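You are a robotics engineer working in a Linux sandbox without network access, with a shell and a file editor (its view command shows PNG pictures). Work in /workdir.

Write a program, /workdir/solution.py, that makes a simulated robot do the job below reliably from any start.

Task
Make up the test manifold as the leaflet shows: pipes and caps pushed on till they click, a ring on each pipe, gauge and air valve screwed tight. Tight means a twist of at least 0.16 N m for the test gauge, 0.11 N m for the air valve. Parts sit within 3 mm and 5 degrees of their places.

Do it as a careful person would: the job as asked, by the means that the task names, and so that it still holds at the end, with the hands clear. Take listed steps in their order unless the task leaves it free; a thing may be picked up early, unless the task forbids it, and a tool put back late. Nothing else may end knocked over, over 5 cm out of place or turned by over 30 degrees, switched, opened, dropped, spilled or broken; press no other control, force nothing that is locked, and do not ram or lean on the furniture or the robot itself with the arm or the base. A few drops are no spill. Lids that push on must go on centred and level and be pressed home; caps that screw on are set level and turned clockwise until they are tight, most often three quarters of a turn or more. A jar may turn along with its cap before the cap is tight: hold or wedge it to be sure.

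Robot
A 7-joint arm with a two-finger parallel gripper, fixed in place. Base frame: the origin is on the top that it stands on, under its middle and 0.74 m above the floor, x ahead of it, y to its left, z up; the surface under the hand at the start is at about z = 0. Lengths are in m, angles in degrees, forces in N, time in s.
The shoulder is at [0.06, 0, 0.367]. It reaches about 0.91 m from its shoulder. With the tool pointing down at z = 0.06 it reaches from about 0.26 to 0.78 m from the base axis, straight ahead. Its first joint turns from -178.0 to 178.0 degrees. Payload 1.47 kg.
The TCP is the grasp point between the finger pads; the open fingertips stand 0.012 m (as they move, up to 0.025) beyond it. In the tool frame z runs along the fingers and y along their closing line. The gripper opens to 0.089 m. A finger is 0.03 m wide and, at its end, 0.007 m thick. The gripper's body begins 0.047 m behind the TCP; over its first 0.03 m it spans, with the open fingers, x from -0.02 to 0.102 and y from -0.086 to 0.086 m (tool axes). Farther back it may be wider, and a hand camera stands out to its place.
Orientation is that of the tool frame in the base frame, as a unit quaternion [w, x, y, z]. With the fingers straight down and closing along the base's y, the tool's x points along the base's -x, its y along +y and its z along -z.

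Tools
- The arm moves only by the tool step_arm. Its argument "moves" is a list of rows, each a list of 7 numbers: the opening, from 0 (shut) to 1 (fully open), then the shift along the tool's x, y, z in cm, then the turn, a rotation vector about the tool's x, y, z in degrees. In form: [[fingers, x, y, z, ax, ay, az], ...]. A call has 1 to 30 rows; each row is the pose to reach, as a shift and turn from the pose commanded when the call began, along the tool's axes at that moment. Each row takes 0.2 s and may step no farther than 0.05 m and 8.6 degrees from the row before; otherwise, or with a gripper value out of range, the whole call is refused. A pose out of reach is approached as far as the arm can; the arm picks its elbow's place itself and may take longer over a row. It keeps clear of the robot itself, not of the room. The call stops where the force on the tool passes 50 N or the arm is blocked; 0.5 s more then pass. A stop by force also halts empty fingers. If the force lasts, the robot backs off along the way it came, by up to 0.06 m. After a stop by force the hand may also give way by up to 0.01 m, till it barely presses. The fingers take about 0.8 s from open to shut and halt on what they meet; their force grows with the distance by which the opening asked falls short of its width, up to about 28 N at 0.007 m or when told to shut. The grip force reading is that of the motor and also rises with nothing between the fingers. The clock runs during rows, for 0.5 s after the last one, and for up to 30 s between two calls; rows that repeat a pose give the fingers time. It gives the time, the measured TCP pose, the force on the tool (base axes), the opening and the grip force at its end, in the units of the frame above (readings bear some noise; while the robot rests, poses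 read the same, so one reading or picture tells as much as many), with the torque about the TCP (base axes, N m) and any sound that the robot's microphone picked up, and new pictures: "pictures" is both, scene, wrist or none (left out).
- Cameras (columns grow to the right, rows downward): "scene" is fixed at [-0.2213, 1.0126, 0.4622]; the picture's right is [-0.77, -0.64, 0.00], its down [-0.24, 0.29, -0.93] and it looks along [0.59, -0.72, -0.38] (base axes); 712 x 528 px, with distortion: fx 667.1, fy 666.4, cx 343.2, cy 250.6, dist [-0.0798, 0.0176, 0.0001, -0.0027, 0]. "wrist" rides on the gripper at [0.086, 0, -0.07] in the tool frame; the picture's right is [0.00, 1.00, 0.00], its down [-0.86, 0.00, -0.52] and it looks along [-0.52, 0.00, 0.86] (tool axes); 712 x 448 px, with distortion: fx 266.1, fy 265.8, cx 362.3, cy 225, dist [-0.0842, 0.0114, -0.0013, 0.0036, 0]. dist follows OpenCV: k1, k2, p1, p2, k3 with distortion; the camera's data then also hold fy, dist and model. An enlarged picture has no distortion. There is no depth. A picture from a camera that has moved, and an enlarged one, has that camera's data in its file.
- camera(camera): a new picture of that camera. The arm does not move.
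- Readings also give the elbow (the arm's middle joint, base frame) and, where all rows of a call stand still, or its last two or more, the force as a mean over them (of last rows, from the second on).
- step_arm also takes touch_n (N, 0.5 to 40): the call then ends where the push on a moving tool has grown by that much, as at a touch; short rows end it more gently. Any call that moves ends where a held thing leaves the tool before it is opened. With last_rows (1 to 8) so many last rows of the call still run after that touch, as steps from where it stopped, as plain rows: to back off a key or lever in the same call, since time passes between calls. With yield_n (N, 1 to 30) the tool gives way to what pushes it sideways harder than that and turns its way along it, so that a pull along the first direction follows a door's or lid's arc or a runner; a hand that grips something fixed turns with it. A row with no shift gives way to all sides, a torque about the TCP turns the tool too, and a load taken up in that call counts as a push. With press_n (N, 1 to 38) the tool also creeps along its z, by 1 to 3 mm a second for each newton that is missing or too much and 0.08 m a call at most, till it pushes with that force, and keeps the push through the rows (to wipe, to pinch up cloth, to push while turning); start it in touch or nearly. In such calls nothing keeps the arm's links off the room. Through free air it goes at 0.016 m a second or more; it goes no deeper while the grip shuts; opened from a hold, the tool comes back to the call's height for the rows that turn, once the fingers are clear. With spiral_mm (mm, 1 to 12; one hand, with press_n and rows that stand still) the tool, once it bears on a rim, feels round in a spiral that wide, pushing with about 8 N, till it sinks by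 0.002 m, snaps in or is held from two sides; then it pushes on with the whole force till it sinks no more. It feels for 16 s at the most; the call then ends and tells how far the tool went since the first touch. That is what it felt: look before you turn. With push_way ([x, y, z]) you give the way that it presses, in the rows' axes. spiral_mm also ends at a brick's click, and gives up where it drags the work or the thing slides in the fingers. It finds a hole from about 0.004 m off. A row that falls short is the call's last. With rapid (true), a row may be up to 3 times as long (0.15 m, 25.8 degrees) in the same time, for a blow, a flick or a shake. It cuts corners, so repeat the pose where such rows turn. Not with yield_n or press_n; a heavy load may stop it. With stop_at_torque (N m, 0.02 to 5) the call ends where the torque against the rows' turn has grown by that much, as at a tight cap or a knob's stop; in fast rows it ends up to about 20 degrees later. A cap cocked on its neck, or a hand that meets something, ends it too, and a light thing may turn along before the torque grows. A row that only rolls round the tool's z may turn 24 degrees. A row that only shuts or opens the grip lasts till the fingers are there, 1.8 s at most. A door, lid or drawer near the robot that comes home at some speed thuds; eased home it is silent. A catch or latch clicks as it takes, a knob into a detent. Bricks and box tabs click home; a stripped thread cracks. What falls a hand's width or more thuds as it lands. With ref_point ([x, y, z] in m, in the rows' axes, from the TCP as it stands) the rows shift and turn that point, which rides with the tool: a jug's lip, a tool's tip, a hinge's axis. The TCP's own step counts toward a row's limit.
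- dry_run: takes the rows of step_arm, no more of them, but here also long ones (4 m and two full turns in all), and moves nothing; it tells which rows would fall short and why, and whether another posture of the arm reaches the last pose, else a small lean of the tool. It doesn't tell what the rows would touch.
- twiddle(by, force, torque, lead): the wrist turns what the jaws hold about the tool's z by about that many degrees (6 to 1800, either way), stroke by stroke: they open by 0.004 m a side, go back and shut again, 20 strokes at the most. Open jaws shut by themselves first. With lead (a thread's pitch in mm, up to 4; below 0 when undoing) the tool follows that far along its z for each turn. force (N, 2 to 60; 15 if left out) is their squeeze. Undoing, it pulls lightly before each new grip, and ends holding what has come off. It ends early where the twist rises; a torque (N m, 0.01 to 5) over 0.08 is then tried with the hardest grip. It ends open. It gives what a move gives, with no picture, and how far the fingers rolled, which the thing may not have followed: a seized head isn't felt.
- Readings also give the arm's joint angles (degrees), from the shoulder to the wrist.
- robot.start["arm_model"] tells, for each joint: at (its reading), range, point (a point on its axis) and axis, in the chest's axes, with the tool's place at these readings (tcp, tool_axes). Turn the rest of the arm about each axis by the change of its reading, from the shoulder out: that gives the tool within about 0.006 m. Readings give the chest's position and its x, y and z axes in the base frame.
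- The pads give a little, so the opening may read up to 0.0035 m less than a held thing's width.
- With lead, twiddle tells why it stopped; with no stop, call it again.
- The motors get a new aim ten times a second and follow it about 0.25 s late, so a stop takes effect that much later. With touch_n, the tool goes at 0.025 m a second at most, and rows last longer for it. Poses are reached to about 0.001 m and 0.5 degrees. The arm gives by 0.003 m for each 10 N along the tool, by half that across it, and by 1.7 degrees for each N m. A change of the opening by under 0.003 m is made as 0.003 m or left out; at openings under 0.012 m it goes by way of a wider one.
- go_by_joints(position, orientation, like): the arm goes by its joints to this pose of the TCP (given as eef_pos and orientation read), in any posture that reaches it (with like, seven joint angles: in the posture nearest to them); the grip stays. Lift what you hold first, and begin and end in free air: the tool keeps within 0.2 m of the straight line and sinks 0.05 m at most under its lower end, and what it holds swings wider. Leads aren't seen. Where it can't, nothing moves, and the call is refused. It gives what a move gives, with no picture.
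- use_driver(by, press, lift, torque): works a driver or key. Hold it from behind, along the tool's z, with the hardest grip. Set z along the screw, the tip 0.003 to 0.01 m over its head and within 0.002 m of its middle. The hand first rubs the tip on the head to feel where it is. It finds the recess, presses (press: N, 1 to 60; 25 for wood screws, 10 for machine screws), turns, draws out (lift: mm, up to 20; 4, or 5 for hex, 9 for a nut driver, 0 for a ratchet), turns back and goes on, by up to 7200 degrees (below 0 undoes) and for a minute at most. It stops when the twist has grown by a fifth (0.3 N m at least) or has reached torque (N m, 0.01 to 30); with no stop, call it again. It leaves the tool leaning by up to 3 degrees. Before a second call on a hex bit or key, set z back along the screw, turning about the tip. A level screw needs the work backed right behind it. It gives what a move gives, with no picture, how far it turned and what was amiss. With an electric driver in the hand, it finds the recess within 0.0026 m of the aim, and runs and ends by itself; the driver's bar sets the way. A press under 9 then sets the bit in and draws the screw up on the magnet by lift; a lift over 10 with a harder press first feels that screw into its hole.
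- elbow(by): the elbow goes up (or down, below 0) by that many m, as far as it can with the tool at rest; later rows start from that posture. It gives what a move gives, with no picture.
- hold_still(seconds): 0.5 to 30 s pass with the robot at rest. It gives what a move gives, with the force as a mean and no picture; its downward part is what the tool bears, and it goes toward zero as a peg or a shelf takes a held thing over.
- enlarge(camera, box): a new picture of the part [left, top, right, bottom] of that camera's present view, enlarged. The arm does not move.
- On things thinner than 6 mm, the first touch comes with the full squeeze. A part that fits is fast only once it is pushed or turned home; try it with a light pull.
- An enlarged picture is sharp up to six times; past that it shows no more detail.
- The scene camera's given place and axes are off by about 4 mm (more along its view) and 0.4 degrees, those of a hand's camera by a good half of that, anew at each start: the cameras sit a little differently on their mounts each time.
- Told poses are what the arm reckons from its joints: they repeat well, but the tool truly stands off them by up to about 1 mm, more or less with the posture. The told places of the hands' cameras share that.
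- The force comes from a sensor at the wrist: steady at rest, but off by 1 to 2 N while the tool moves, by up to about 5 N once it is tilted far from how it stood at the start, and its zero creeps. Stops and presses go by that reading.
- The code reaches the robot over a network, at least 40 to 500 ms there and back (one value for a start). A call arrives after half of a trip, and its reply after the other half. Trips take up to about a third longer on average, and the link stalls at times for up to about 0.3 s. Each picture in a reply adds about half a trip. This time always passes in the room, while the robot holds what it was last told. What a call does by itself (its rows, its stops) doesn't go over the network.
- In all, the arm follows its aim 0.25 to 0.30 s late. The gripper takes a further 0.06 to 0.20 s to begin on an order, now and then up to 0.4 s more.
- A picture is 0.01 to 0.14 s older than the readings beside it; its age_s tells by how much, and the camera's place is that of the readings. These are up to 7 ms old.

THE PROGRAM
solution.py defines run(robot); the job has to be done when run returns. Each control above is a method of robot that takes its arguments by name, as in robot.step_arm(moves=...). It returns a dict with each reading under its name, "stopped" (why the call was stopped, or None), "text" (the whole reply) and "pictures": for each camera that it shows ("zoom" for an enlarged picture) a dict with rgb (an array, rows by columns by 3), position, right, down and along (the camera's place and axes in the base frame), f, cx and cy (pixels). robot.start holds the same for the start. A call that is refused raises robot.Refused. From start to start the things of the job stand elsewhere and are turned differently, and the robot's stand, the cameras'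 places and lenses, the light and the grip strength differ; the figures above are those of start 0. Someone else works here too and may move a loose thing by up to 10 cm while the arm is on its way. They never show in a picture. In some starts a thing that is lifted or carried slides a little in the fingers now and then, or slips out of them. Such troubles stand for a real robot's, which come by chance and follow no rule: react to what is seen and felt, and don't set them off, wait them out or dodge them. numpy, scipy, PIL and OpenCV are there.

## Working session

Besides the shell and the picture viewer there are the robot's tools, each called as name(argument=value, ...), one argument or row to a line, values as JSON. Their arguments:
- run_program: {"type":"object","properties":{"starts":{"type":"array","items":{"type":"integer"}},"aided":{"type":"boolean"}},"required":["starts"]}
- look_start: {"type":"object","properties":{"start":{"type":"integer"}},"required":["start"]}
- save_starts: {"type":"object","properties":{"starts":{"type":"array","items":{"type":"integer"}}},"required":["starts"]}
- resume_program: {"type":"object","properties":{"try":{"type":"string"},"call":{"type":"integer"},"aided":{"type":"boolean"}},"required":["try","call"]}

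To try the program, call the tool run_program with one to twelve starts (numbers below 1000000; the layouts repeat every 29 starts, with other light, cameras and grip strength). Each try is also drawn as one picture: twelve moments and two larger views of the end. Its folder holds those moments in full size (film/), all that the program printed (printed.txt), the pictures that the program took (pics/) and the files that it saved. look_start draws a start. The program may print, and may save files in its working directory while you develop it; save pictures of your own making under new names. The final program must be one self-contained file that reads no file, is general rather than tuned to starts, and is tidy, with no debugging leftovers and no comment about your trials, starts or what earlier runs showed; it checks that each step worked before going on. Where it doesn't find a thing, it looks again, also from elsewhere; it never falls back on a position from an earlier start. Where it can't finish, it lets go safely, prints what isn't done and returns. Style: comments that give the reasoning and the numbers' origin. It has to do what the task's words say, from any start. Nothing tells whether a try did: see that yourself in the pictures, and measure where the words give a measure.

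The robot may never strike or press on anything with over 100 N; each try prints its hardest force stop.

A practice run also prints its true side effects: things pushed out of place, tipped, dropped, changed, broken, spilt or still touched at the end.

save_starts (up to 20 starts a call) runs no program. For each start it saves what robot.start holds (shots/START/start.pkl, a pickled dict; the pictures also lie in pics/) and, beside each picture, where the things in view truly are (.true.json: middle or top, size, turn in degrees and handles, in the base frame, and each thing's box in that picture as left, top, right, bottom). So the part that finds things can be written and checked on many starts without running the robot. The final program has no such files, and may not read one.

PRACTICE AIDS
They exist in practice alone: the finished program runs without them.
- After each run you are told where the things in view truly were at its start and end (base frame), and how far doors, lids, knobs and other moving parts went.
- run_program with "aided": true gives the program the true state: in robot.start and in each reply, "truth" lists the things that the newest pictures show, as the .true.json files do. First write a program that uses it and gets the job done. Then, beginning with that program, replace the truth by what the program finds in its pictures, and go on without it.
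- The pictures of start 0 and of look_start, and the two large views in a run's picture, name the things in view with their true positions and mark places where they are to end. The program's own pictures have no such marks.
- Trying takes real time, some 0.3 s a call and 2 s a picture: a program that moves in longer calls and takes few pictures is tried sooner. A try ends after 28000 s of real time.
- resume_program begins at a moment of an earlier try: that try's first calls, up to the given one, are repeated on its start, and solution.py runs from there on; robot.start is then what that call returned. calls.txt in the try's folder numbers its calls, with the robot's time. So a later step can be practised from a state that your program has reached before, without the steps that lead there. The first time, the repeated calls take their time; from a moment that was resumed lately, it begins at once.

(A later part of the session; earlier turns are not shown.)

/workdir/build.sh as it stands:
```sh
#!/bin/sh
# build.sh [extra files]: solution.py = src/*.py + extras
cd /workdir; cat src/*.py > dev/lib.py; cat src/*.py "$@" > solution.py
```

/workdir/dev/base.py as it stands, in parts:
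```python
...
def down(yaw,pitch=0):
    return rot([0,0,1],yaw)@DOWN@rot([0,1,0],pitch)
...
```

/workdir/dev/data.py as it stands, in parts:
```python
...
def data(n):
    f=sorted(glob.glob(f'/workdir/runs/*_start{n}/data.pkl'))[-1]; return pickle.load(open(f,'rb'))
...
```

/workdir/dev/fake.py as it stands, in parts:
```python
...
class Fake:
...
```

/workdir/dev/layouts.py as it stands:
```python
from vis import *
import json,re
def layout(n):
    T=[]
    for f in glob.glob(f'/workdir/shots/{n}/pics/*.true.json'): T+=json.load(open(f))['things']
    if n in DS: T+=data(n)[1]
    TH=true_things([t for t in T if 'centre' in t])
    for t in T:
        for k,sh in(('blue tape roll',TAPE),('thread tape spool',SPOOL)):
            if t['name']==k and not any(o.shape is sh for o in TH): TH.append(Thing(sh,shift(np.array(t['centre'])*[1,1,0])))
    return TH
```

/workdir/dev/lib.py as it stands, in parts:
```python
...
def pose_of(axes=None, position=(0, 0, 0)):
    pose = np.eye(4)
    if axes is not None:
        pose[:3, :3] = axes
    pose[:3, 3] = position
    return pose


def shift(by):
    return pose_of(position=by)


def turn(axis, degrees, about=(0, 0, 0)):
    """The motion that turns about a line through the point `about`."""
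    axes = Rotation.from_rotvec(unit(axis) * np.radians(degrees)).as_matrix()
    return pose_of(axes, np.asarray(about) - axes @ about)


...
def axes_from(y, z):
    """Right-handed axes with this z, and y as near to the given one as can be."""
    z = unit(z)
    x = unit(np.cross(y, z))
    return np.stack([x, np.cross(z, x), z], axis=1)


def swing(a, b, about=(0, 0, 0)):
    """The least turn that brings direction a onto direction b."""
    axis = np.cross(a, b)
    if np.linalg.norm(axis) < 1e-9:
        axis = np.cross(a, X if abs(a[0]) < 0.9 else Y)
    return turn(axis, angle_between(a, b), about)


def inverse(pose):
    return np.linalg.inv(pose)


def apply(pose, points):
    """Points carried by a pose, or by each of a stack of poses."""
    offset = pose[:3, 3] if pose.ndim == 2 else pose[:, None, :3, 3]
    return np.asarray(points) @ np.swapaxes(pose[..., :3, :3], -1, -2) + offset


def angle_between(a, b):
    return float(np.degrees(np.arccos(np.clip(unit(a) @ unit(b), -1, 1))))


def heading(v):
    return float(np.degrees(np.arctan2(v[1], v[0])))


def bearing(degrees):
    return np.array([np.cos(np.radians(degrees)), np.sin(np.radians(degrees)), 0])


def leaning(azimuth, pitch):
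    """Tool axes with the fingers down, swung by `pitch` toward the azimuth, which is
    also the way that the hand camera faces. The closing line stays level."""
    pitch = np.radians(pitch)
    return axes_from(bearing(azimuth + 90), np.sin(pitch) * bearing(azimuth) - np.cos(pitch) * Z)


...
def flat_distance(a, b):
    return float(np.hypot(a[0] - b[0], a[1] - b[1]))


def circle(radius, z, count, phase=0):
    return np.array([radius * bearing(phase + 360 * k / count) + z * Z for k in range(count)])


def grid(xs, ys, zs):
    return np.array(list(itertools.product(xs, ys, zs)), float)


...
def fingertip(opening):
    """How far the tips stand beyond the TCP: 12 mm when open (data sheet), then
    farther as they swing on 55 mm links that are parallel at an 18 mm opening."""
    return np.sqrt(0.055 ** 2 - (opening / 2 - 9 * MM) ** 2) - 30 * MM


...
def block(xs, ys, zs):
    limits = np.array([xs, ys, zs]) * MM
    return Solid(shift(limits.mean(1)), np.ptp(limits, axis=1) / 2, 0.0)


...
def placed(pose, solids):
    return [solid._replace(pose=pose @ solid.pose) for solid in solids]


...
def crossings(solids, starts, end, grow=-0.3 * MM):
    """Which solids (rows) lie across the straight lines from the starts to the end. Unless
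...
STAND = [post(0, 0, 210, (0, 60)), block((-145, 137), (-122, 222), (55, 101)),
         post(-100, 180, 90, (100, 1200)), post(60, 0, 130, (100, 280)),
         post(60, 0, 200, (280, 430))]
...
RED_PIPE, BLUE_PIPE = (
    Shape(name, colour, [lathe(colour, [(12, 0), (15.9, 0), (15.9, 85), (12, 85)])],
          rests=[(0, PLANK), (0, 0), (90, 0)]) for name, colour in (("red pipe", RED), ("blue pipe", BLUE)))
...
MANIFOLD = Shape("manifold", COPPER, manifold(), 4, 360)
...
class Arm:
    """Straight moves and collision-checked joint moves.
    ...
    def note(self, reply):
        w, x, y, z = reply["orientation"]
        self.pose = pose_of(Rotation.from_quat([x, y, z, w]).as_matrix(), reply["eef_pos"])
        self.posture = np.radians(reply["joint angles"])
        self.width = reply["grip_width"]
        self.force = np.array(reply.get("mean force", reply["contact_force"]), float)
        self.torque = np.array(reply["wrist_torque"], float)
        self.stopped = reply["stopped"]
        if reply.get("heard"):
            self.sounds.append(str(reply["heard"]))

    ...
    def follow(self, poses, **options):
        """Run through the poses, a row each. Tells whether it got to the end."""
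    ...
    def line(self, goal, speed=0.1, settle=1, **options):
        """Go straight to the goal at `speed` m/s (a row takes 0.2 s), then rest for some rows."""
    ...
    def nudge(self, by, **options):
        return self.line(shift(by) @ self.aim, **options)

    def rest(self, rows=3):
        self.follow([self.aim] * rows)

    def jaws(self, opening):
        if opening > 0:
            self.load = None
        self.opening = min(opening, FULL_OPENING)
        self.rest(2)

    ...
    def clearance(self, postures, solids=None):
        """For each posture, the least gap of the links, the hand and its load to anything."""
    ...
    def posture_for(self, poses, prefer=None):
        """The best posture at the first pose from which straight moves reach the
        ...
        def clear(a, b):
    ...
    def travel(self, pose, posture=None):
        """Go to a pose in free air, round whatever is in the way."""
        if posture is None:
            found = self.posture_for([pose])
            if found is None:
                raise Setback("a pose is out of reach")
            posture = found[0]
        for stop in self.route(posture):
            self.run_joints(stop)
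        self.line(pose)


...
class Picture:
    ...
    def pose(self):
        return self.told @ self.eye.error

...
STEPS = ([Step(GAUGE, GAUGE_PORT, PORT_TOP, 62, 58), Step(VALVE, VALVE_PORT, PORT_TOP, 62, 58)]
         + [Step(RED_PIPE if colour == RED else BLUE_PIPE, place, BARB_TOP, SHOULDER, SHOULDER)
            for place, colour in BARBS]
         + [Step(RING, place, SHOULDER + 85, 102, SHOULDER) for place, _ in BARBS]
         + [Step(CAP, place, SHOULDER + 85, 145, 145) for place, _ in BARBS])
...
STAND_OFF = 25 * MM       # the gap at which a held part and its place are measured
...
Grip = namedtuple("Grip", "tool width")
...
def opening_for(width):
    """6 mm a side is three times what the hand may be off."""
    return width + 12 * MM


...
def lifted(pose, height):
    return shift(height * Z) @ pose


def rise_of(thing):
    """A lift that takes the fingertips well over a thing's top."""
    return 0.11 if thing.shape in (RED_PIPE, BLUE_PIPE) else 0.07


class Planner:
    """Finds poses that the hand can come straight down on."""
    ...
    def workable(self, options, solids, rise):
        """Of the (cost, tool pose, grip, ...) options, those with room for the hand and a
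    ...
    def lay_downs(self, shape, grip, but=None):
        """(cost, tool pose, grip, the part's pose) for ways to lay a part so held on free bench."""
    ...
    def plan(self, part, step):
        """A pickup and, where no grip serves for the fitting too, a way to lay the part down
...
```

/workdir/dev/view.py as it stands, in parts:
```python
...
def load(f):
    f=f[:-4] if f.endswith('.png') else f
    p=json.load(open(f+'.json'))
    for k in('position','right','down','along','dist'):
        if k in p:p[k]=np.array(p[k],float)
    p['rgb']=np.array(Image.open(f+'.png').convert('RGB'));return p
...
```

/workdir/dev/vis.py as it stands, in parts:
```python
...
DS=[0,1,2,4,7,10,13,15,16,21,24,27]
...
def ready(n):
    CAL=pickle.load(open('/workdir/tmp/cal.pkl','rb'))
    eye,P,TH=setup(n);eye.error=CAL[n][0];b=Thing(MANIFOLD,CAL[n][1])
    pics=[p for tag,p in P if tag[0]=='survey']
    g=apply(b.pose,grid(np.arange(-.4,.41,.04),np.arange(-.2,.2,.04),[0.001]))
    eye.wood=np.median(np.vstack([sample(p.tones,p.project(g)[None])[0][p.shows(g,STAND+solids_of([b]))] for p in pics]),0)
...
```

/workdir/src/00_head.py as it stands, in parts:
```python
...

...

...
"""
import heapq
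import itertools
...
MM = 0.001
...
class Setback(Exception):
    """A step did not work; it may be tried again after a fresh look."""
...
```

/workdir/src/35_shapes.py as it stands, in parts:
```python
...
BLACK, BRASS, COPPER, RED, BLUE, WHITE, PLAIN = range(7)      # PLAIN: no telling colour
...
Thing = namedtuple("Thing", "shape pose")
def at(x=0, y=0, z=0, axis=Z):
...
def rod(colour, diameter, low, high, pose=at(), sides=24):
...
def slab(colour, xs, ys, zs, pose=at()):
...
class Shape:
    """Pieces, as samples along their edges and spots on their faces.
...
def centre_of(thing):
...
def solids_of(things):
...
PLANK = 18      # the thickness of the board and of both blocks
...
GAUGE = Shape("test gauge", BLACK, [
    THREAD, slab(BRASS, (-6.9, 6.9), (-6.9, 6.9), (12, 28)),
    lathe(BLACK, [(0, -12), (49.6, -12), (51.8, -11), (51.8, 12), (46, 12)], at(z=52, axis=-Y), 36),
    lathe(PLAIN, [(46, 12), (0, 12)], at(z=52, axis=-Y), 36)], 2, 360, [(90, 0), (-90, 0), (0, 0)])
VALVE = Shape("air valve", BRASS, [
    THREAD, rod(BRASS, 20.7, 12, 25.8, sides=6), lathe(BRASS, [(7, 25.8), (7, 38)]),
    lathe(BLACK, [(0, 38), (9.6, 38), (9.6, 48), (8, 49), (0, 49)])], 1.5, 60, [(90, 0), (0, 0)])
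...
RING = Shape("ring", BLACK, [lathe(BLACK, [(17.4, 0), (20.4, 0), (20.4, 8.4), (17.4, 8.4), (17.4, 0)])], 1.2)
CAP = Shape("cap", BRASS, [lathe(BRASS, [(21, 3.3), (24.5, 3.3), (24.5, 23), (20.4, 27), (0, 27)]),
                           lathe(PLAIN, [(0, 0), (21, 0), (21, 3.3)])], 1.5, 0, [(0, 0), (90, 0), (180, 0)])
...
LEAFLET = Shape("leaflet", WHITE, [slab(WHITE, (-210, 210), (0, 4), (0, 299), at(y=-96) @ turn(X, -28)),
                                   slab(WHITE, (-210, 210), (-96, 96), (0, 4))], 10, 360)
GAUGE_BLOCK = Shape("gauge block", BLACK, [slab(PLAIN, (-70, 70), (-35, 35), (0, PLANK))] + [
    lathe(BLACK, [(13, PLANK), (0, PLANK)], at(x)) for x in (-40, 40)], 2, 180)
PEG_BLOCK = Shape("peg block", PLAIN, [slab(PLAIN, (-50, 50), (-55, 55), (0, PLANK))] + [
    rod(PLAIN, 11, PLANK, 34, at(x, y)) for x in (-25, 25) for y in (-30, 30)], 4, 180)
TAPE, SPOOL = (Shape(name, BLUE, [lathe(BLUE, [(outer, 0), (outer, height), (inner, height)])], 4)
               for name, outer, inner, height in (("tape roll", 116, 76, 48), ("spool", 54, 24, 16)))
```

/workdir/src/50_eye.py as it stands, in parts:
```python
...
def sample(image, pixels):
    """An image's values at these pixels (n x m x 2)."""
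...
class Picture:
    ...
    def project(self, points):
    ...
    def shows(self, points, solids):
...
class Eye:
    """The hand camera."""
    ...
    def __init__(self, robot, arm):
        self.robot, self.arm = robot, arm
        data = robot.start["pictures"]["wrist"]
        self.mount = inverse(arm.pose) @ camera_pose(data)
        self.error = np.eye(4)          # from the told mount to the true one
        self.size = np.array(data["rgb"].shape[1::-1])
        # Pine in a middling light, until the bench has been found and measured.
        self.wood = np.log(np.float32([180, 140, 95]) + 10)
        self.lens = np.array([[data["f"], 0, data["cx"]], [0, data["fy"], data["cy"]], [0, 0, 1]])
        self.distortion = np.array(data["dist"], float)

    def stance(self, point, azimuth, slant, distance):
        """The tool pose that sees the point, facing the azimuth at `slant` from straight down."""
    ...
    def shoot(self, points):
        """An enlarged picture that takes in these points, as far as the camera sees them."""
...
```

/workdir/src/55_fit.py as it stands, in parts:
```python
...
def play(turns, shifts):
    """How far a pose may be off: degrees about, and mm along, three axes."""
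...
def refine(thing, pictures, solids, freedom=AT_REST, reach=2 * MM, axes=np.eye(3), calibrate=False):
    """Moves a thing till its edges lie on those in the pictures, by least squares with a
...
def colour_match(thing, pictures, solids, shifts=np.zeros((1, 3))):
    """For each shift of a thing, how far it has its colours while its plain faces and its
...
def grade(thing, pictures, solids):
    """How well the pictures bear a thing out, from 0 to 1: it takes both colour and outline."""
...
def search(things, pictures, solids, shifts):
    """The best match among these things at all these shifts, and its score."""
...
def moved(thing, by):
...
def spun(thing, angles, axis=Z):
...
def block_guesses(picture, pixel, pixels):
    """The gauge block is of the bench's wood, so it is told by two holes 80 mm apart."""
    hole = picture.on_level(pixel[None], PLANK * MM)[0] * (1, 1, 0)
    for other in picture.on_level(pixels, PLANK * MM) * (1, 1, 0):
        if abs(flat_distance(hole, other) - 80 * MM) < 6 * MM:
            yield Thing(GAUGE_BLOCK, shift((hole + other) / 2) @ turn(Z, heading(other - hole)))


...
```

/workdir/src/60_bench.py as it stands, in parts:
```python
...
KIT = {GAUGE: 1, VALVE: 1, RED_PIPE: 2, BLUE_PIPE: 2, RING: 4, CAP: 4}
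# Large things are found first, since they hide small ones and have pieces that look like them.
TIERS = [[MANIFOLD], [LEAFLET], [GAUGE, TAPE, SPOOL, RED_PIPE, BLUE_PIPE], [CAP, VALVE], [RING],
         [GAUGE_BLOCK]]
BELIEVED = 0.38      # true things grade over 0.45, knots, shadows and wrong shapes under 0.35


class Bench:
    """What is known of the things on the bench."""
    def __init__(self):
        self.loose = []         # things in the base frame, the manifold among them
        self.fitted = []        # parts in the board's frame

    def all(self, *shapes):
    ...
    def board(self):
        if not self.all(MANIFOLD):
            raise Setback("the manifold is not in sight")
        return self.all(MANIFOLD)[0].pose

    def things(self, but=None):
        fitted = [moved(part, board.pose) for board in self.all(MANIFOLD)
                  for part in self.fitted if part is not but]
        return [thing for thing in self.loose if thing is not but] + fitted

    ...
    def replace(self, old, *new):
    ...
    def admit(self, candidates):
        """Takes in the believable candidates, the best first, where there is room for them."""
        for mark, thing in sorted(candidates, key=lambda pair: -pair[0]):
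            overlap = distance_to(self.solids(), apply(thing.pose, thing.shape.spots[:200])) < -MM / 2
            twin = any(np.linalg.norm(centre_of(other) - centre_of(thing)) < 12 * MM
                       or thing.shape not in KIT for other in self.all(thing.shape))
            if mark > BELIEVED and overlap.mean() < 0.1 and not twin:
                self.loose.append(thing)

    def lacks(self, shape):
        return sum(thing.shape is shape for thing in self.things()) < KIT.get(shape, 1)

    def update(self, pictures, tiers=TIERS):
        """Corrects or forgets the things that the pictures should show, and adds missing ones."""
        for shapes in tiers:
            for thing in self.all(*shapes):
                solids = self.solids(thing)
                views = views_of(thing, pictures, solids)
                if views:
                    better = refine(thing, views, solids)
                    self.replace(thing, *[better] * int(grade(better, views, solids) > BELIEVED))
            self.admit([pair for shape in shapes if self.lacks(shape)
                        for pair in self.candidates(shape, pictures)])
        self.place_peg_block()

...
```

```bash
cd /workdir && df -h . | tail -1 && du -sh runs && ls runs/013_start4 && ls runs/013_start4/pics | head -6 && cat > tmp/u1.py <<'E'
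import sys; sys.path.insert(0,'dev')
from layouts import *
for n in range(29):
    L=layout(n);b=[t for t in L if t.shape is MANIFOLD]
    f=Fake(n);rgb=f.start['pictures']['wrist']['rgb'];w=np.median(rgb[40:260,150:560].reshape(-1,3),0)
    ref=''
    if n in DS: ref=(np.exp(ready(n)[0].wood)-10).round()
    if not b: print(n,'nob',w);continue
    I=inverse(b[0].pose)
    print(n,sorted((t.shape.name[0],*(apply(I,t.pose[:3,3])[:2]*1000).round().astype(int).tolist()) for t in L if t.shape in(RED_PIPE,BLUE_PIPE)),'tcp',(apply(I,f.start['eef_pos'])*1000).round(),w,ref)
E
export OMP_NUM_THREADS=1 OPENBLAS_NUM_THREADS=1; timeout 300 python tmp/u1.py
```

```text
/dev/vda        252G  2.2G   80G   3% /
685M	runs
calls.txt
data.pkl
film
film.png
pics
printed.txt
solution.py
000_scene.json
000_scene.png
000_wrist.json
000_wrist.png
005_zoom.json
005_zoom.png
0 [('b', -301, 17), ('b', -251, 77), ('r', -301, 77), ('r', -251, 17)] tcp [245. 150. 316.] [145. 111.  75.] [165. 126.  82.]
1 [('b', -282, -83), ('b', -225, -29), ('r', -275, -23), ('r', -232, -89)] tcp [ -12. -122.  359.] [248. 173. 107.] [254. 181. 111.]
2 [('b', -280, 39), ('b', -217, 85), ('r', -266, 97), ('r', -231, 27)] tcp [141. 227. 292.] [141. 119.  92.] [150. 115.  81.]
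3 [('b', -283, -45), ('b', -240, 21), ('r', -289, 15), ('r', -233, -40)] tcp [-112. -247.  260.] [208. 156. 104.] 
4 [('b', -285, -23), ('b', -227, 30), ('r', -277, 37), ('r', -235, -29)] tcp [ 279. -150.  316.] [203. 155. 100.] [213. 163. 105.]
5 [('b', -300, 47), ('b', -247, 105), ('r', -298, 107), ('r', -250, 45)] tcp [-106.  -80.  341.] [199. 151. 100.] 
6 [('b', -314, -79), ('b', -250, -36), ('r', -298, -22), ('r', -266, -93)] tcp [-139. -132.  326.] [207. 158. 104.] 
7 [('b', -280, -65), ('b', -217, -17), ('r', -266, -6), ('r', -231, -76)] tcp [-118. -266.  359.] [207. 169. 115.] [205. 167. 113.]
8 [('b', -291, -3), ('b', -234, 50), ('r', -283, 57), ('r', -241, -9)] tcp [  9.  44. 261.] [177. 137.  89.] 
9 nob [187. 142.  99.]
10 [('b', -272, 26), ('b', -218, 82), ('r', -268, 86), ('r', -222, 22)] tcp [107.  84. 332.] [142. 106.  69.] [153. 115.  75.]
11 [('b', -309, -16), ('b', -297, 61), ('r', -340, 35), ('r', -267, 9)] tcp [ -94. -185.  309.] [201. 162. 112.] 
12 [('b', -265, 109), ('b', -227, 177), ('r', -276, 168), ('r', -216, 118)] tcp [   6. -245.  343.] [154. 118.  79.] 
13 [('b', -265, 37), ('b', -234, 108), ('r', -282, 94), ('r', -217, 50)] tcp [142.  95. 312.] [132. 101.  66.] [141. 107.  69.]
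14 [('b', -279, -75), ('b', -252, -1), ('r', -299, -19), ('r', -232, -58)] tcp [ -7.  94. 323.] [195. 169. 123.] 
15 [('b', -309, -20), ('b', -236, 7), ('r', -279, 32), ('r', -266, -45)] tcp [-59. -16. 252.] [131. 102.  67.] [142. 115.  79.]
16 [('b', -344, 44), ('b', -276, 82), ('r', -322, 100), ('r', -297, 26)] tcp [-140.  -69.  269.] [174. 131.  91.] [172. 131.  91.]
17 [('b', -289, -29), ('b', -243, 35), ('r', -293, 31), ('r', -239, -25)] tcp [-64. -68. 345.] [191. 155. 108.] 
18 [('b', -325, 34), ('b', -262, 80), ('r', -311, 92), ('r', -277, 22)] tcp [ 89. 143. 277.] [146. 107.  70.] 
19 [('b', -278, 53), ('b', -217, 101), ('r', -266, 112), ('r', -229, 42)] tcp [-266.   29.  349.] [170. 133.  88.] 
20 [('b', -296, -20), ('b', -248, 42), ('r', -298, 40), ('r', -246, -18)] tcp [ 68.  -7. 291.] [173. 132.  90.] 
21 [('b', -295, 21), ('b', -238, 74), ('r', -287, 80), ('r', -246, 14)] tcp [ -40. -248.  322.] [209. 171. 118.] [219. 181. 126.]
22 [('b', -305, -66), ('b', -284, 9), ('r', -330, -11), ('r', -260, -46)] tcp [-150. -154.  299.] [166. 130.  91.] 
23 [('b', -262, -47), ('b', -211, 12), ('r', -261, 13), ('r', -212, -48)] tcp [146. 112. 288.] [145. 111.  72.] 
24 [('b', -274, 132), ('b', -221, 188), ('r', -271, 192), ('r', -225, 129)] tcp [ -29. -241.  264.] [154. 119.  80.] [161. 126.  84.]
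25 [('b', -289, 51), ('b', -234, 107), ('r', -284, 111), ('r', -239, 48)] tcp [-135. -182.  307.] [144. 109.  71.] 
26 [('b', -313, -35), ('b', -281, 36), ('r', -329, 22), ('r', -264, -21)] tcp [ 126. -316.  281.] [155. 129.  91.] 
27 [('b', -289, 28), ('b', -236, 86), ('r', -286, 88), ('r', -239, 26)] tcp [-111. -306.  261.] [237. 191. 134.] [225. 179. 123.]
28 [('b', -301, -33), ('b', -283, 43), ('r', -328, 21), ('r', -256, -11)] tcp [ 22.  69. 333.] [177. 129.  82.] 
```

```bash
cd /workdir && python - <<'E'
import re
def sub(f,a,b):
    s=open(f).read(); assert s.count(a)==1,(f,a,s.count(a)); open(f,'w').write(s.replace(a,b))
sub('src/35_shapes.py','''PEG_BLOCK = Shape("peg block", PLAIN, [slab(PLAIN, (-50, 50), (-55, 55), (0, PLANK))] + [
    rod(PLAIN, 11, PLANK, 34, at(x, y)) for x in (-25, 25) for y in (-30, 30)], 4, 180)
''','''PEGS = [((-25, 30), RED_PIPE), ((25, -30), RED_PIPE), ((25, 30), BLUE_PIPE), ((-25, -30), BLUE_PIPE)]
PEG_BLOCK = Shape("peg block", PLAIN, [slab(PLAIN, (-50, 50), (-55, 55), (0, PLANK))] + [
    rod(PLAIN, 11, PLANK, 34, at(*place)) for place, _ in PEGS], 4, 180)
# On their pegs the pipes hide each other, so they are first looked for as one thing.
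PIPE_SET = Shape("pipes", RED, [rod(pipe.colour, 15.9, PLANK, PLANK + 85, at(*place))
                                for place, pipe in PEGS], 3, 180, [(0, PLANK)])
''')
sub('src/50_eye.py','''        # Pine in a middling light, until the bench has been found and measured.
        self.wood = np.log(np.float32([180, 140, 95]) + 10)
''','''        # The hand starts over the bench, so most of its first picture above the fingers is wood.
        ahead = np.float32(data["rgb"][:self.size[1] * 3 // 5, self.size[0] // 5:-self.size[0] // 5])
        self.wood = np.log(np.median(ahead, axis=(0, 1)) + 10)
''')
sub('src/60_bench.py','''TIERS = [[MANIFOLD], [LEAFLET], [GAUGE,''','''TIERS = [[MANIFOLD], [LEAFLET], [PIPE_SET], [GAUGE,''')
sub('src/60_bench.py','''        self.fitted = []        # parts in the board's frame''','''        self.fitted = {}        # for each step, its part in the board's frame''')
sub('src/60_bench.py','''                  for part in self.fitted if part is not but]''','''                  for step, part in self.fitted.items() if step is not but]''')
sub('src/60_bench.py','''            twin = any(np.linalg.norm(centre_of(other) - centre_of(thing)) < 12 * MM
                       or thing.shape not in KIT for other in self.all(thing.shape))
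            if mark > BELIEVED and overlap.mean() < 0.1 and not twin:
                self.loose.append(thing)

    def lacks(self, shape):
''','''            twin = any(np.linalg.norm(centre_of(other) - centre_of(thing)) < 12 * MM
                       for other in self.all(thing.shape))
            if believed(thing, mark) and overlap.mean() < 0.1 and not twin and self.lacks(thing.shape):
                self.loose += ([Thing(pipe, thing.pose @ at(*place, PLANK)) for place, pipe in PEGS]
                               if thing.shape is PIPE_SET else [thing])

    def lacks(self, shape):
        if shape is PIPE_SET:
            return not any(thing.shape in (RED_PIPE, BLUE_PIPE) for thing in self.things())
''')
sub('src/60_bench.py','''int(grade(better, views, solids) > BELIEVED))''','''believed(better, grade(better, views, solids)))''')
sub('src/60_bench.py','''BELIEVED = 0.38      # true things grade over 0.45, knots, shadows and wrong shapes under 0.35
''','''

def believed(thing, mark):
    """Six tenths of both colour and outline will do; print covers half of the leaflet's white."""
    return bool(mark > (0.18 if thing.shape is LEAFLET else 0.36))
''')
sub('src/55_fit.py','''            yield Thing(GAUGE_BLOCK, shift((hole + other) / 2) @ turn(Z, heading(other - hole)))
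''','''            thing = Thing(GAUGE_BLOCK, shift((hole + other) / 2) @ turn(Z, heading(other - hole)))
            if colour_match(thing, [picture], [])[0] > 0.4:
                yield thing
''')
E
cat > src/80_scout.py <<'E'
# ---------------------------------------------------------------- looking round

class Scout:
    """Takes the hand camera to places, and keeps what is known of the bench up to date."""

    def __init__(self, robot):
        self.bench = Bench()
        self.arm = Arm(robot, self.obstacles)
        self.eye = Eye(robot, self.arm)
        self.explored = False

    def obstacles(self):
        """What has not been looked at counts as taken: the bench up to the leaflet's
        height, and the room beyond its ends, where other work stands, up to 0.4 m."""
        solids = self.bench.solids()
        if not self.explored:
            solids.append(block((-1500, 1500), (-1500, 1500), (0, 275)))
        for board in self.bench.all(MANIFOLD):
            solids += placed(board.pose, [block(xs, (-1500, 1500), (0, 400)) for xs in ((-1500, -700), (700, 1500))])
        return solids

    def look(self, point, radius, distance, slant=10, azimuth=None, thing=None, but=None):
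        """A picture of the surroundings of a point, from as near to the given direction as
        the arm can get. With a thing, nothing may stand in the way of its spots."""
        inward = heading(self.arm.kin.shoulder - point)      # the wrist is at ease facing the column
        wanted = leaning(inward if azimuth is None else azimuth, slant)[:, 2]
        ways = itertools.product(inward + np.arange(-180, 180, 30), (-35, -20, -5, 10, 25, 35, 45, 55))
        for way in sorted(ways, key=lambda w: angle_between(wanted, leaning(*w)[:, 2]) + abs(w[0] - inward) / 12):
            pose = self.eye.stance(point, *way, distance)
            if thing and crossings(self.bench.solids(but), apply(thing.pose, thing.shape.spots[:40]),
                                   (pose @ self.eye.mount)[:3, 3]).any(0).mean() > 0.25:
                continue
            found = self.arm.posture_for([pose])
            if found and self.arm.clearance(found[0][None])[0] > 0.025:
                self.arm.travel(pose, found[0])
                return self.eye.shoot(point + circle(radius, 0, 12))
        raise Setback("a place cannot be looked at")

    def find_board(self):
        """Wide looks from high up, first where the arm is, then farther round."""
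        foot = self.arm.kin.shoulder * (1, 1, 0)
        here = heading(self.arm.pose[:3, 3] - foot)
        for azimuth in here + np.array([0, 45, -45, 90, -90, 135, -135]):
            with contextlib.suppress(Setback):
                self.bench.update([self.look(foot + 0.5 * bearing(azimuth), 0.5, 0.56)], [[MANIFOLD]])
            if self.bench.all(MANIFOLD):
                return
        raise Setback("the manifold is not in sight")

    def survey(self, sweep):
        """Pictures of all the bench within reach. Later sweeps are closer and from other sides."""
        xs, ys, radius = (((-0.33, 0, 0.33), (-0.16, 0.16), 0.24) if not sweep else
                          (np.linspace(-0.44, 0.44, 5), (-0.24, 0, 0.24), 0.18))
        points = np.vstack([grid(xs[::(-1) ** row], [y], [0]) for row, y in enumerate(ys)])
        pictures = []
        for point in apply(self.bench.board, points):
            azimuth = heading(self.arm.kin.shoulder - point) + 120 * sweep
            with contextlib.suppress(Setback):
                pictures.append(self.look(point, radius, 2 * radius, 25 if sweep else 5, azimuth))
        return pictures

    def explore(self):
        """Finds everything, and calibrates the camera's mount on the manifold seen from all sides."""
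        self.arm.nudge(max(0, 0.36 - self.arm.pose[2, 3]) * Z)
        self.find_board()
        pictures = self.survey(0)
        bare = apply(self.bench.board, grid(np.linspace(-0.4, 0.4, 21), np.linspace(-0.2, 0.16, 10), [MM]))
        self.eye.wood = np.median(np.vstack([
            sample(picture.tones, picture.project(bare)[None])[0][picture.shows(bare, self.bench.solids())]
            for picture in pictures]), axis=0)
        self.bench.update(pictures, TIERS[:4])
        self.explored = True
        board, = self.bench.all(MANIFOLD)
        sides = []
        for side in range(0, 360, 90):
            with contextlib.suppress(Setback):
                sides.append(self.look(apply(board.pose, 0.08 * Z), 0.12, 0.27, 35, heading(board.pose[:3, 0]) + side))
        self.bench.replace(board, refine(board, pictures + sides, self.bench.solids(board),
                                         play((0, 0, 5), (10, 10, 0)), 4 * MM, calibrate=True))
        self.bench.update(pictures, TIERS[1:])

    def look_round(self, point):
        """Brings a place up to date, as far round it as someone may have moved a thing."""
        self.bench.update([self.look(point * (1, 1, 0), 0.15, 0.32)], SMALL_THINGS)

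    def locate(self, shape):
        """Loose parts of this shape, one after the other, each freshly measured."""
        for sweep in range(4):
            tried = []
            while fresh := [part for part in self.bench.all(shape)
                            if all(flat_distance(centre_of(part), place) > 10 * MM for place in tried)]:
                place = centre_of(fresh[0])
                tried.append(place)
                try:
                    picture = self.look(place, 0.08, 0.25, 20, thing=fresh[0], but=fresh[0])
                except Setback:
                    continue
                self.bench.update([picture], SMALL_THINGS)
                there = [part for part in self.bench.all(shape) if flat_distance(centre_of(part), place) <= 10 * MM]
                yield from there
                if not there:
                    self.look_round(place)
            if sweep < 3:
                self.bench.update(self.survey(sweep), TIERS[1:])

    def close_up(self, thing):
        """The sharpest picture of a thing from where the hand is."""
        margin = thing.shape.radius + 8 * MM
        return self.eye.shoot(centre_of(thing) + margin * np.vstack([np.eye(3), -np.eye(3)]))

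    def confirm(self, thing, but):
        """A last look at a thing, from right above it, before the fingers go down."""
        pictures, solids = [self.close_up(thing)], self.bench.solids(but)
        better = refine(thing, pictures, solids)
        if not believed(better, grade(better, pictures, solids)):
            raise Setback(f"the {thing.shape.name} is not where it was")
        return better

    def check_board(self, in_front=()):
        """The board lies loose, so it is measured again whenever the hand is over it."""
        board, = self.bench.all(MANIFOLD)
        pictures = [self.eye.shoot(apply(board.pose, MANIFOLD.spots[:100]))]
        solids = self.bench.solids(board) + solids_of(in_front)
        better = refine(board, pictures, solids, play((0, 0, 2), (5, 5, 0)), 3 * MM)
        if believed(better, grade(better, pictures, solids)):
            self.bench.replace(board, better)

    def sight_in(self, step, held):
        """Measures a held part and the mouth under it in one picture, so that the camera's
        errors cancel. Gives the part's pose and the mouth's middle."""
        part = Thing(step.shape, self.arm.pose @ held)
        self.check_board([part])
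        mouth = apply(self.bench.board, np.array([*step.place, step.mouth]) * MM)
        rim = circle(18 * MM, 0, 8)
        pictures = [self.eye.shoot(np.vstack([mouth + rim - 20 * MM * Z, apply(part.pose, rim + 25 * MM * Z)]))]
        # Between the pads a part can only slide along them and swing about the closing line.
        axes = self.arm.pose[:3, :3]
        part = refine(part, pictures, [], play((0.5, 3, 0.5), (3, 1, 0.3)), axes=axes)
        key = next((done for done in self.bench.fitted if done.place == step.place), None)
        host = moved(self.bench.fitted[key], self.bench.board) if key else self.bench.all(MANIFOLD)[0]
        better = refine(host, pictures, self.bench.solids(key or host) + solids_of([part]), play(0, (3, 3, 0)))
        return part.pose, apply(better.pose @ inverse(host.pose), mouth)

    def inspect(self, step):
        """Looks at a step's place from the side. Gives the part that stands there, in the
        board's frame, or None."""
        part = Thing(step.shape, self.bench.board @ at(*step.place, step.home))
        middle = apply(self.bench.board, np.array([*step.place, (step.home + step.mouth) / 2]) * MM)
        pictures = [self.look(middle + part.shape.middle, 0.07, 0.22, 45, thing=part, but=step)]
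        self.bench.fitted.pop(step, None)
        self.check_board([part])
        part, solids = Thing(step.shape, self.bench.board @ at(*step.place, step.home)), self.bench.solids()
        part, _ = search(spun(part, range(0, max(part.shape.fold, 1), 6)), pictures, solids,
                         grid([0], [0], np.arange(step.mouth - step.home)) * MM)
        part = refine(part, pictures, solids, play((2, 2, 10), (0.3, 0.3, 5)))
        if believed(part, grade(part, pictures, solids)):
            self.bench.fitted[step] = moved(part, inverse(self.bench.board))
        return self.bench.fitted.get(step)


E
cat > src/90_job.py <<'E'
# ---------------------------------------------------------------- the job

TIGHT = {GAUGE: 0.16, VALVE: 0.11}      # N m, from the task
# For screwing, a part is taken from above: (closing line, width, height of the tips on the
# part, opening that lets the fingers go round it), in mm.
SCREW_HOLDS = {GAUGE: (Y, 24, 44, 75), VALVE: (Y, 18, 15, 32)}
PITCH = 1.41 * MM                       # 18 threads an inch
FIRMEST = 42                            # push fits take up to 35 N; the arm stops at 50


class Job:
    def __init__(self, robot):
        self.scout = Scout(robot)
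        self.arm, self.bench = self.scout.arm, self.scout.bench
        self.planner = Planner(self.arm, self.bench)
        self.grip = None        # how the part in the fingers is held

    def come_over(self, tool, rise):
        """Goes to `rise` above a pose, in a posture that also reaches the pose itself."""
        found = self.arm.posture_for([lifted(tool, rise), lifted(tool, -5 * MM)])
        if not found:
            raise Setback("a pose is out of reach")
        self.arm.travel(lifted(tool, rise), found[0])

    def rise(self, height):
        """Straight up, after which the arm is free and its reading is its aim."""
        self.arm.nudge(height * Z, speed=0.06)
        self.arm.aim = self.arm.pose

    def feel_down(self, tool):
        """Down to a pose unless something is in the way. A stop takes effect 0.25 s
        late, which at this speed adds 7 N."""
        return self.arm.line(tool, speed=0.008, touch_n=4)

    # -- taking and leaving parts

    def pick(self, part, pickup):
        _, tool, grip, _ = pickup
        self.arm.jaws(opening_for(grip.width))
        self.come_over(tool, rise_of(part))
        tool = self.scout.confirm(part, part).pose @ inverse(part.pose) @ tool
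        self.arm.line(lifted(tool, rise_of(part)))
        if not self.arm.line(tool, touch_n=5):
            raise Setback(f"the hand met something on its way down to the {part.shape.name}")
        self.arm.jaws(0)
        if abs(self.arm.width - grip.width) > 4 * MM:       # the pads give by up to 3.5 mm
            self.arm.jaws(opening_for(max(grip.width, self.arm.width)))
            raise Setback(f"the fingers did not close on the {part.shape.name}")
        self.bench.replace(part)
        self.grip = grip._replace(tool=grip.tool @ inverse(tool) @ self.arm.pose)
        self.arm.load = np.c_[apply(inverse(grip.tool), part.shape.spots[:40]), np.full(40, 5 * MM)]
        self.rise(rise_of(part))

    def put_down(self, shape, lay_down):
        _, tool, grip, pose = lay_down
        self.come_over(tool, 0.07)
        self.arm.line(lifted(tool, 15 * MM), touch_n=5)
        self.feel_down(lifted(tool, -2 * MM))
        self.arm.jaws(opening_for(grip.width))
        self.bench.loose.append(Thing(shape, pose))
        self.rise(0.07)

    def fetch(self, step):
        """Ends with the step's part in the fingers, held so that it can be fitted."""
        for _ in range(3):
            for part in self.scout.locate(step.shape):
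                pickup, lay_down = self.planner.plan(part, step)
                if pickup:
                    break
            else:
                raise Setback(f"no {step.shape.name} is found that the hand can take")
            self.pick(part, pickup)
            if not lay_down:
                return
            self.put_down(step.shape, lay_down)
        raise Setback(f"the {step.shape.name} does not come to lie so that it can be fitted")

    # -- fitting

    def line_up(self, step):
        """Sets the held part upright over its place. Gives the tool pose at which they meet."""
        for _ in range(4):
            part, mouth = self.scout.sight_in(step, inverse(self.grip.tool))
            self.grip = self.grip._replace(tool=inverse(part) @ self.arm.pose)
            foot, axis = part[:3, 3], part[:3, 2]
            meeting = shift(mouth - foot) @ swing(axis, Z, foot) @ self.arm.pose
            self.arm.line(lifted(meeting, STAND_OFF), speed=0.05)
            if flat_distance(mouth, foot) < 2.5 * MM and angle_between(axis, Z) < 2.5:
                return meeting
        raise Setback(f"the {step.shape.name} cannot be lined up")

    def insert(self, step):
        """Gets the held part's foot into, or over, its mouth. Gives the tool pose at which they met."""
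        fitting = self.planner.fitting(step, self.grip) or self.planner.fitting(step, self.grip, any_way=True)
        if not fitting:
            raise Setback(f"there is no room to fit the {step.shape.name} as it is held")
        self.come_over(fitting[1], (step.mouth - step.release) * MM + STAND_OFF)
        for _ in range(3):
            meeting = self.line_up(step)
            if self.arm.line(lifted(meeting, 5 * MM), touch_n=4) and self.feel_down(lifted(meeting, -5 * MM)):
                return meeting
            self.arm.follow([self.arm.aim] * 2, press_n=8, spiral_mm=4, push_way=(-self.arm.aim[2, :3]).tolist())
            depth = meeting[2, 3] - self.arm.pose[2, 3]
            if depth > 4 * MM:
                return lifted(self.arm.pose, depth)
            self.rise(STAND_OFF + depth)
        raise Setback(f"the {step.shape.name} does not go on")

    def clicked(self):
        return any("snap" in sound or "click" in sound for sound in self.arm.sounds)

    def push(self, lowest, unloaded):
        """Bears down in steps of about 7 N, till a click, the firmest push, or the TCP is that low."""
        for _ in range(20):
            if self.clicked() or self.arm.force[2] - unloaded > FIRMEST - 4 or self.arm.pose[2, 3] < lowest:
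                return
            self.arm.nudge(-2 * MM * Z, speed=0.005, settle=2)

    def set_on(self, step):
        """Puts the held part on, as far as the fingers' friction can take it, and lets go."""
        meeting = self.insert(step)
        end = lifted(meeting, (step.release - step.mouth) * MM)
        unloaded = self.arm.force[2]
        if step.shape is RING:
            self.arm.line(end, touch_n=4)
        elif step.shape in TIGHT:
            self.feel_down(lifted(end, -4 * MM))
        else:
            self.feel_down(end)
            self.push(end[2, 3] - 3 * MM, unloaded)
        self.bench.fitted[step] = Thing(step.shape, inverse(self.bench.board) @ end @ inverse(self.grip.tool))
        self.arm.line(self.arm.pose, speed=0.02)        # takes the push off
        self.arm.jaws(opening_for(self.grip.width))
        self.rise((step.mouth - step.release) * MM + 0.04)

    def press_home(self, part):
        """Presses on a part's top with the shut fingers, which cannot slide as a grip does."""
        top = apply(self.bench.board @ part.pose, 2 * part.shape.middle)
        self.arm.jaws(0)
        options = [(0, pose_of(leaning(azimuth, 0), top + fingertip(0) * Z), Grip(None, 0))
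                   for azimuth in range(0, 360, 30)]
        found = next(self.planner.workable(options, STAND + solids_of(self.bench.loose), 0.04), None)
        if not found:
            raise Setback(f"the {part.shape.name} cannot be reached from above")
        self.come_over(found[1], 0.04)
        self.arm.line(lifted(found[1], 6 * MM), settle=3, touch_n=4)
        unloaded = self.arm.force[2]
        self.feel_down(lifted(found[1], -3 * MM))
        self.push(found[1][2, 3] - 20 * MM, unloaded)
        self.rise(0.05)

    def roll(self, degrees, pitch=0.0, pace=8, **options):
        """Turns clockwise about the tool's z, by `pace` degrees a row, following a thread."""
        angles = np.linspace(0, degrees, int(abs(degrees) / pace) + 2)[1:]
        poses = [self.arm.aim @ turn(Z, angle) @ shift(pitch * angle / 360 * Z) for angle in angles]
        return self.arm.follow(poses + poses[-1:] * 3, **options)

    def screw(self, step):
        """Turns a part in, by half turns, and tightens it to half again the twist that is asked."""
        across, width, height, wide = SCREW_HOLDS[step.shape]
        part = moved(self.bench.fitted[step], self.bench.board)
        part = moved(part, swing(part.pose[:3, 2], Z, part.pose[:3, 3]))
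        grip = Grip(pose_of(axes_from(across, -Z), (height * MM + fingertip(width * MM)) * Z), width * MM)
        self.arm.jaws(wide * MM)
        starts = []
        for angle in range(0, 360, min(step.shape.fold, 180)):
            tool = part.pose @ turn(Z, angle) @ grip.tool
            found = self.arm.posture_for([lifted(tool, 0.06), tool], lambda q: 2 * np.abs(q[:, 6] + 1))
            if found:
                starts.append((found[1], angle, tool, found[0]))
        if not starts:
            raise Setback(f"the {step.shape.name} cannot be reached from above")
        _, _, tool, posture = min(starts)
        self.arm.travel(lifted(tool, 0.06), posture)
        tool = self.scout.confirm(part, step).pose @ inverse(part.pose) @ tool
        self.arm.line(lifted(tool, 0.06))
        if not self.arm.line(tool, touch_n=5):
            raise Setback(f"the hand met something on its way down to the {step.shape.name}")
        try:
            for _ in range(12):         # twice what the thread's three turns take
                self.arm.rest()
                unloaded = self.arm.torque[2]
                self.arm.jaws(0)
                if abs(self.arm.width - grip.width) > 4 * MM:
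                    raise Setback(f"the fingers did not close on the {step.shape.name}")
                stroke = min(180, 110 - np.degrees(self.arm.posture[6]))
                if not self.roll(stroke, PITCH, 6, stop_at_torque=0.09) or self.arm.torque[2] - unloaded > 0.08:
                    for _ in range(20):
                        self.roll(2, PITCH)
                        if self.arm.torque[2] - unloaded > 1.5 * TIGHT[step.shape]:
                            return
                self.arm.jaws(wide * MM)
                if self.arm.posture[6] > np.radians(20):
                    self.roll(-180, pace=18)
            raise Setback(f"the {step.shape.name} does not get tight")
        finally:
            self.arm.jaws(wide * MM)
            self.rise(0.07)

    def secure(self, step):
        """Makes a part that stands on its place fast. Tells whether it then sits as it should."""
        part = self.scout.inspect(step)
        if part and step.shape in TIGHT:
            self.screw(step)
            part = self.scout.inspect(step)
        elif part and step.shape is not RING and not self.clicked():
            self.press_home(part)
            part = self.clicked() and self.scout.inspect(step)
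        return bool(part) and abs(part.pose[2, 3] - step.home * MM) < 3 * MM

    # -- the steps, and what is done when one fails

    def recover(self, shape):
        """Gets the hand up and empty."""
        self.rise(np.clip(0.22 - self.arm.pose[2, 3], 0.01, 0.1))
        if self.arm.load is not None:
            lay_down = next(self.planner.lay_downs(shape, self.grip), None)
            if lay_down:
                self.put_down(shape, lay_down)

    def complete(self, step):
        self.arm.sounds.clear()
        for _ in range(8):
            try:
                if step not in self.bench.fitted:
                    if self.arm.load is None:
                        self.fetch(step)
                    self.set_on(step)
                if self.secure(step):
                    return
                raise Setback(f"the {step.shape.name} does not sit right")
            except Slipped as trouble:
                print(f"{step.shape.name}: {trouble}")
                below = self.arm.pose[:3, 3]
                with contextlib.suppress(Setback):
                    self.recover(step.shape)
                    self.scout.look_round(below)
            except Setback as trouble:
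                print(f"{step.shape.name}: {trouble}")
                with contextlib.suppress(Setback):
                    self.recover(step.shape)
        raise Setback(f"the {step.shape.name} could not be fitted")


def run(robot):
    job, left = Job(robot), list(STEPS)
    try:
        job.scout.explore()
        while left:
            job.complete(left[0])
            left.pop(0)
        print("The manifold is made up.")
    except Setback as trouble:
        print(f"Stopped: {trouble}. Not done: {', '.join(step.shape.name for step in left)}.")
E
python - <<'E'
s=open('/workdir/src/00_head.py').read().replace('import heapq','import contextlib\nimport heapq');open('/workdir/src/00_head.py','w').write(s)
s=open('/workdir/src/60_bench.py').read()
i=s.index('TIERS = ');j=s.index('\n\ndef believed')
s=s[:i]+'''SMALL_THINGS = [[PIPE_SET], [GAUGE, TAPE, SPOOL, RED_PIPE, BLUE_PIPE], [CAP, VALVE], [RING]]
TIERS = [[MANIFOLD], [LEAFLET], *SMALL_THINGS, [GAUGE_BLOCK]]
'''+s[j:]
open('/workdir/src/60_bench.py','w').write(s)
E
cat runs/013_start4/pics/005_zoom.json; head -12 runs/013_start4/calls.txt | cut -c1-200; python -c "
import pickle;d=pickle.load(open('runs/013_start4/data.pkl','rb'));print(d[0][12][4][:3])"
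```

```text
{"position": [-0.0192, -0.4506, 0.4321], "right": [-0.9844, 0.1761, -0.0002], "down": [0.1381, 0.7723, 0.6201], "along": [0.1094, 0.6105, -0.7845], "f": 452.9, "cx": 360.0, "cy": 427.1, "age_s": 0.02}1 1.6 s step_arm
2 4.8 s go_by_joints
3 6.1 s step_arm
4 6.4 s enlarge
5 8.6 s go_by_joints
6 9.9 s step_arm
7 10.2 s enlarge
8 12.6 s go_by_joints
9 13.9 s step_arm
10 14.2 s enlarge
11 17.2 s go_by_joints
12 19.3 s step_arm
[{'name': 'black crimp ring', 'centre': [0.238, -0.066, 0.004], 'size': [0.021, 0.021, 0.008], 'yaw': 93.0, 'tilt': 0, 'foot_top_z': [0.0, 0.009]}, {'name': 'black crimp ring', 'centre': [0.368, 0.278, 0.004], 'size': [0.021, 0.021, 0.008], 'yaw': 117.0, 'tilt': 0, 'foot_top_z': [0.0, 0.009]}, {'name': 'black crimp ring', 'centre': [0.188, -0.168, 0.004], 'size': [0.021, 0.021, 0.008], 'yaw': -142.0, 'tilt': 0, 'foot_top_z': [0.0, 0.009]}]
```

```bash
cd /workdir && cat > dev/dbg.py <<'E'


# ======== DEV ONLY
import pickle as _pk, time as _tm, traceback as _tb, builtins as _bi
np.set_printoptions(suppress=True, linewidth=200)
_T = []; _P = []; _S = dict(depth=0, n=0, t=0, job=None, truth=None, quiet=0); _OUT = []
def _log(*a): _T.append(f"{_S['n']:4d} {_S['t']:6.1f} " + ' ' * _S['depth'] + ' '.join(map(str, a)))
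def print(*a): _OUT.append(f"@{_S['n']} " + ' '.join(map(str, a))); _log('PRINT', *a)
def _mm(v): return (np.asarray(v) * 1000).round(1)
def _d(x):
    if isinstance(x, Thing): return f"<{x.shape.name} {_mm(x.pose[:3,3])} tilt{angle_between(x.pose[:3,2],Z):.1f} yaw{heading(x.pose[:3,0]):.1f}>"
    if isinstance(x, Step): return f"[{x.shape.name} {x.place}]"
    if isinstance(x, Shape): return x.name
    if isinstance(x, np.ndarray) and x.shape == (4, 4): return f"P{_mm(x[:3,3])}z{x[:3,2].round(2)}x{heading(x[:3,0]):.0f}"
    if isinstance(x, np.ndarray) and x.shape == (3,): return str(_mm(x))
    if isinstance(x, Grip): return f"G{x.width*1000:.0f}"
    if isinstance(x, tuple): return '(' + ' '.join(map(_d, x)) + ')'
    if isinstance(x, (float, np.floating)): return f"{x:.3f}"
    if isinstance(x, (int, bool, np.bool_)) or x is None: return str(x)
    return type(x).__name__
def _wrap(cls, name):
    f = getattr(cls, name)
    def g(self, *a, **k):
        _log('>', name, *map(_d, a)); _S['depth'] += 1; t = _tm.process_time(); q = name in ('update',); _S['quiet'] += q
        try: r = f(self, *a, **k)
        except Setback as e: _log('!', name, e); raise
        finally: _S['depth'] -= 1; _S['quiet'] -= q
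        dt = _tm.process_time() - t
        if (r is not None and not isinstance(r, Picture)) or dt > 5: _log('<', name, _d(r), f'cpu{dt:.0f}')
        if name == 'update': _log('= loose', ' '.join(f"{t.shape.name[:4]}{(centre_of(t)[:2]*1000).round().astype(int)}" for t in self.loose))
        return r
    setattr(cls, name, g)
for _c, _skip in ((Job, ('clicked', 'rise', 'come_over', 'feel_down', 'roll')), (Scout, ('obstacles', 'locate', 'close_up'))):
    for _n, _f in list(vars(_c).items()):
        if callable(_f) and not isinstance(_f, staticmethod) and not _n.startswith('_') and _n not in _skip: _wrap(_c, _n)
_wrap(Bench, 'update'); _wrap(Planner, 'plan')
_bel = believed
def believed(t, m):
    if not _S['quiet']: _log('grade', _d(t), f'{m:.2f}')
    return _bel(t, m)
_sh = Eye.shoot
def _shoot(self, pts):
    p = _sh(self, pts); j = _S['job']; b = j.bench
    _P.append(dict(n=_S['n'], told=p.told, f=p.f, centre=p.centre, error=self.error, wood=self.wood, tool=self.arm.pose, width=self.arm.width, posture=self.arm.posture,
                   png=cv2.imencode('.png', p.rgb)[1], loose=[(t.shape.name, t.pose) for t in b.loose], truth=_S['truth'],
                   fitted=[(STEPS.index(s), t.pose) for s, t in b.fitted.items()], grip=j.grip and tuple(j.grip)))
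    return p
Eye.shoot = _shoot
_ji = Job.__init__
def _jinit(self, r): _ji(self, r); _S['job'] = self
Job.__init__ = _jinit
class _Robot:
    def __init__(s, r): s._r = r; s.start = r.start; s.Refused = r.Refused
    def __getattr__(s, name):
        f = getattr(s._r, name)
        def g(**k):
            try: r = f(**k)
            except s.Refused as e: _log('REFUSED', name, str(e)[:150]); raise
            _S['n'] += 1; _S['t'] = r.get('time') or _S['t']; _S['truth'] = r.get('truth')
            if name == 'enlarge': _log('. pic', len(_P), k['box'])
            else:
                o = {a: b for a, b in k.items() if a not in ('moves', 'position', 'orientation', 'like', 'push_way')}
                m = f"{len(k['moves'])}r {np.round(k['moves'][-1],2)[[0,3,6]]}" if 'moves' in k else f"J{np.round(r['joint angles']).astype(int)}" + (' OTHERPOSTURE' if np.abs(np.array(r['joint angles']) - k['like']).max() > 15 else '')
                _log('.', m, o or '', _mm(r['eef_pos']), 'F', np.round(r.get('mean force', r['contact_force']), 1), 'Tz', r['wrist_torque'][2], 'w', _mm(r['grip_width']),
                     'STOP ' + r['stopped'][:110] if r['stopped'] else '', 'HEARD ' + str(r['heard']) if r.get('heard') else '',
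                     'TEXT ' + r['text'][:260].replace('\n', '|') if 'spiral_mm' in k else '')
            return r
        return g
_run = run
def run(robot):
    t0 = _tm.time()
    try: _run(_Robot(robot))
    except Exception: print(_tb.format_exc()[-900:])
    finally:
        open('trace.txt', 'w').write('\n'.join(_T)); _pk.dump(_P, open('log.pkl', 'wb'))
        _bi.print('\n'.join(_OUT)[-1500:]); _bi.print(f"calls {_S['n']} pics {len(_P)} robot {_S['t']:.0f}s cpu {_tm.process_time():.0f}s real {_tm.time()-t0:.0f}s")
E
./build.sh dev/dbg.py && python -c "import solution"
```

```text
(no output)
```

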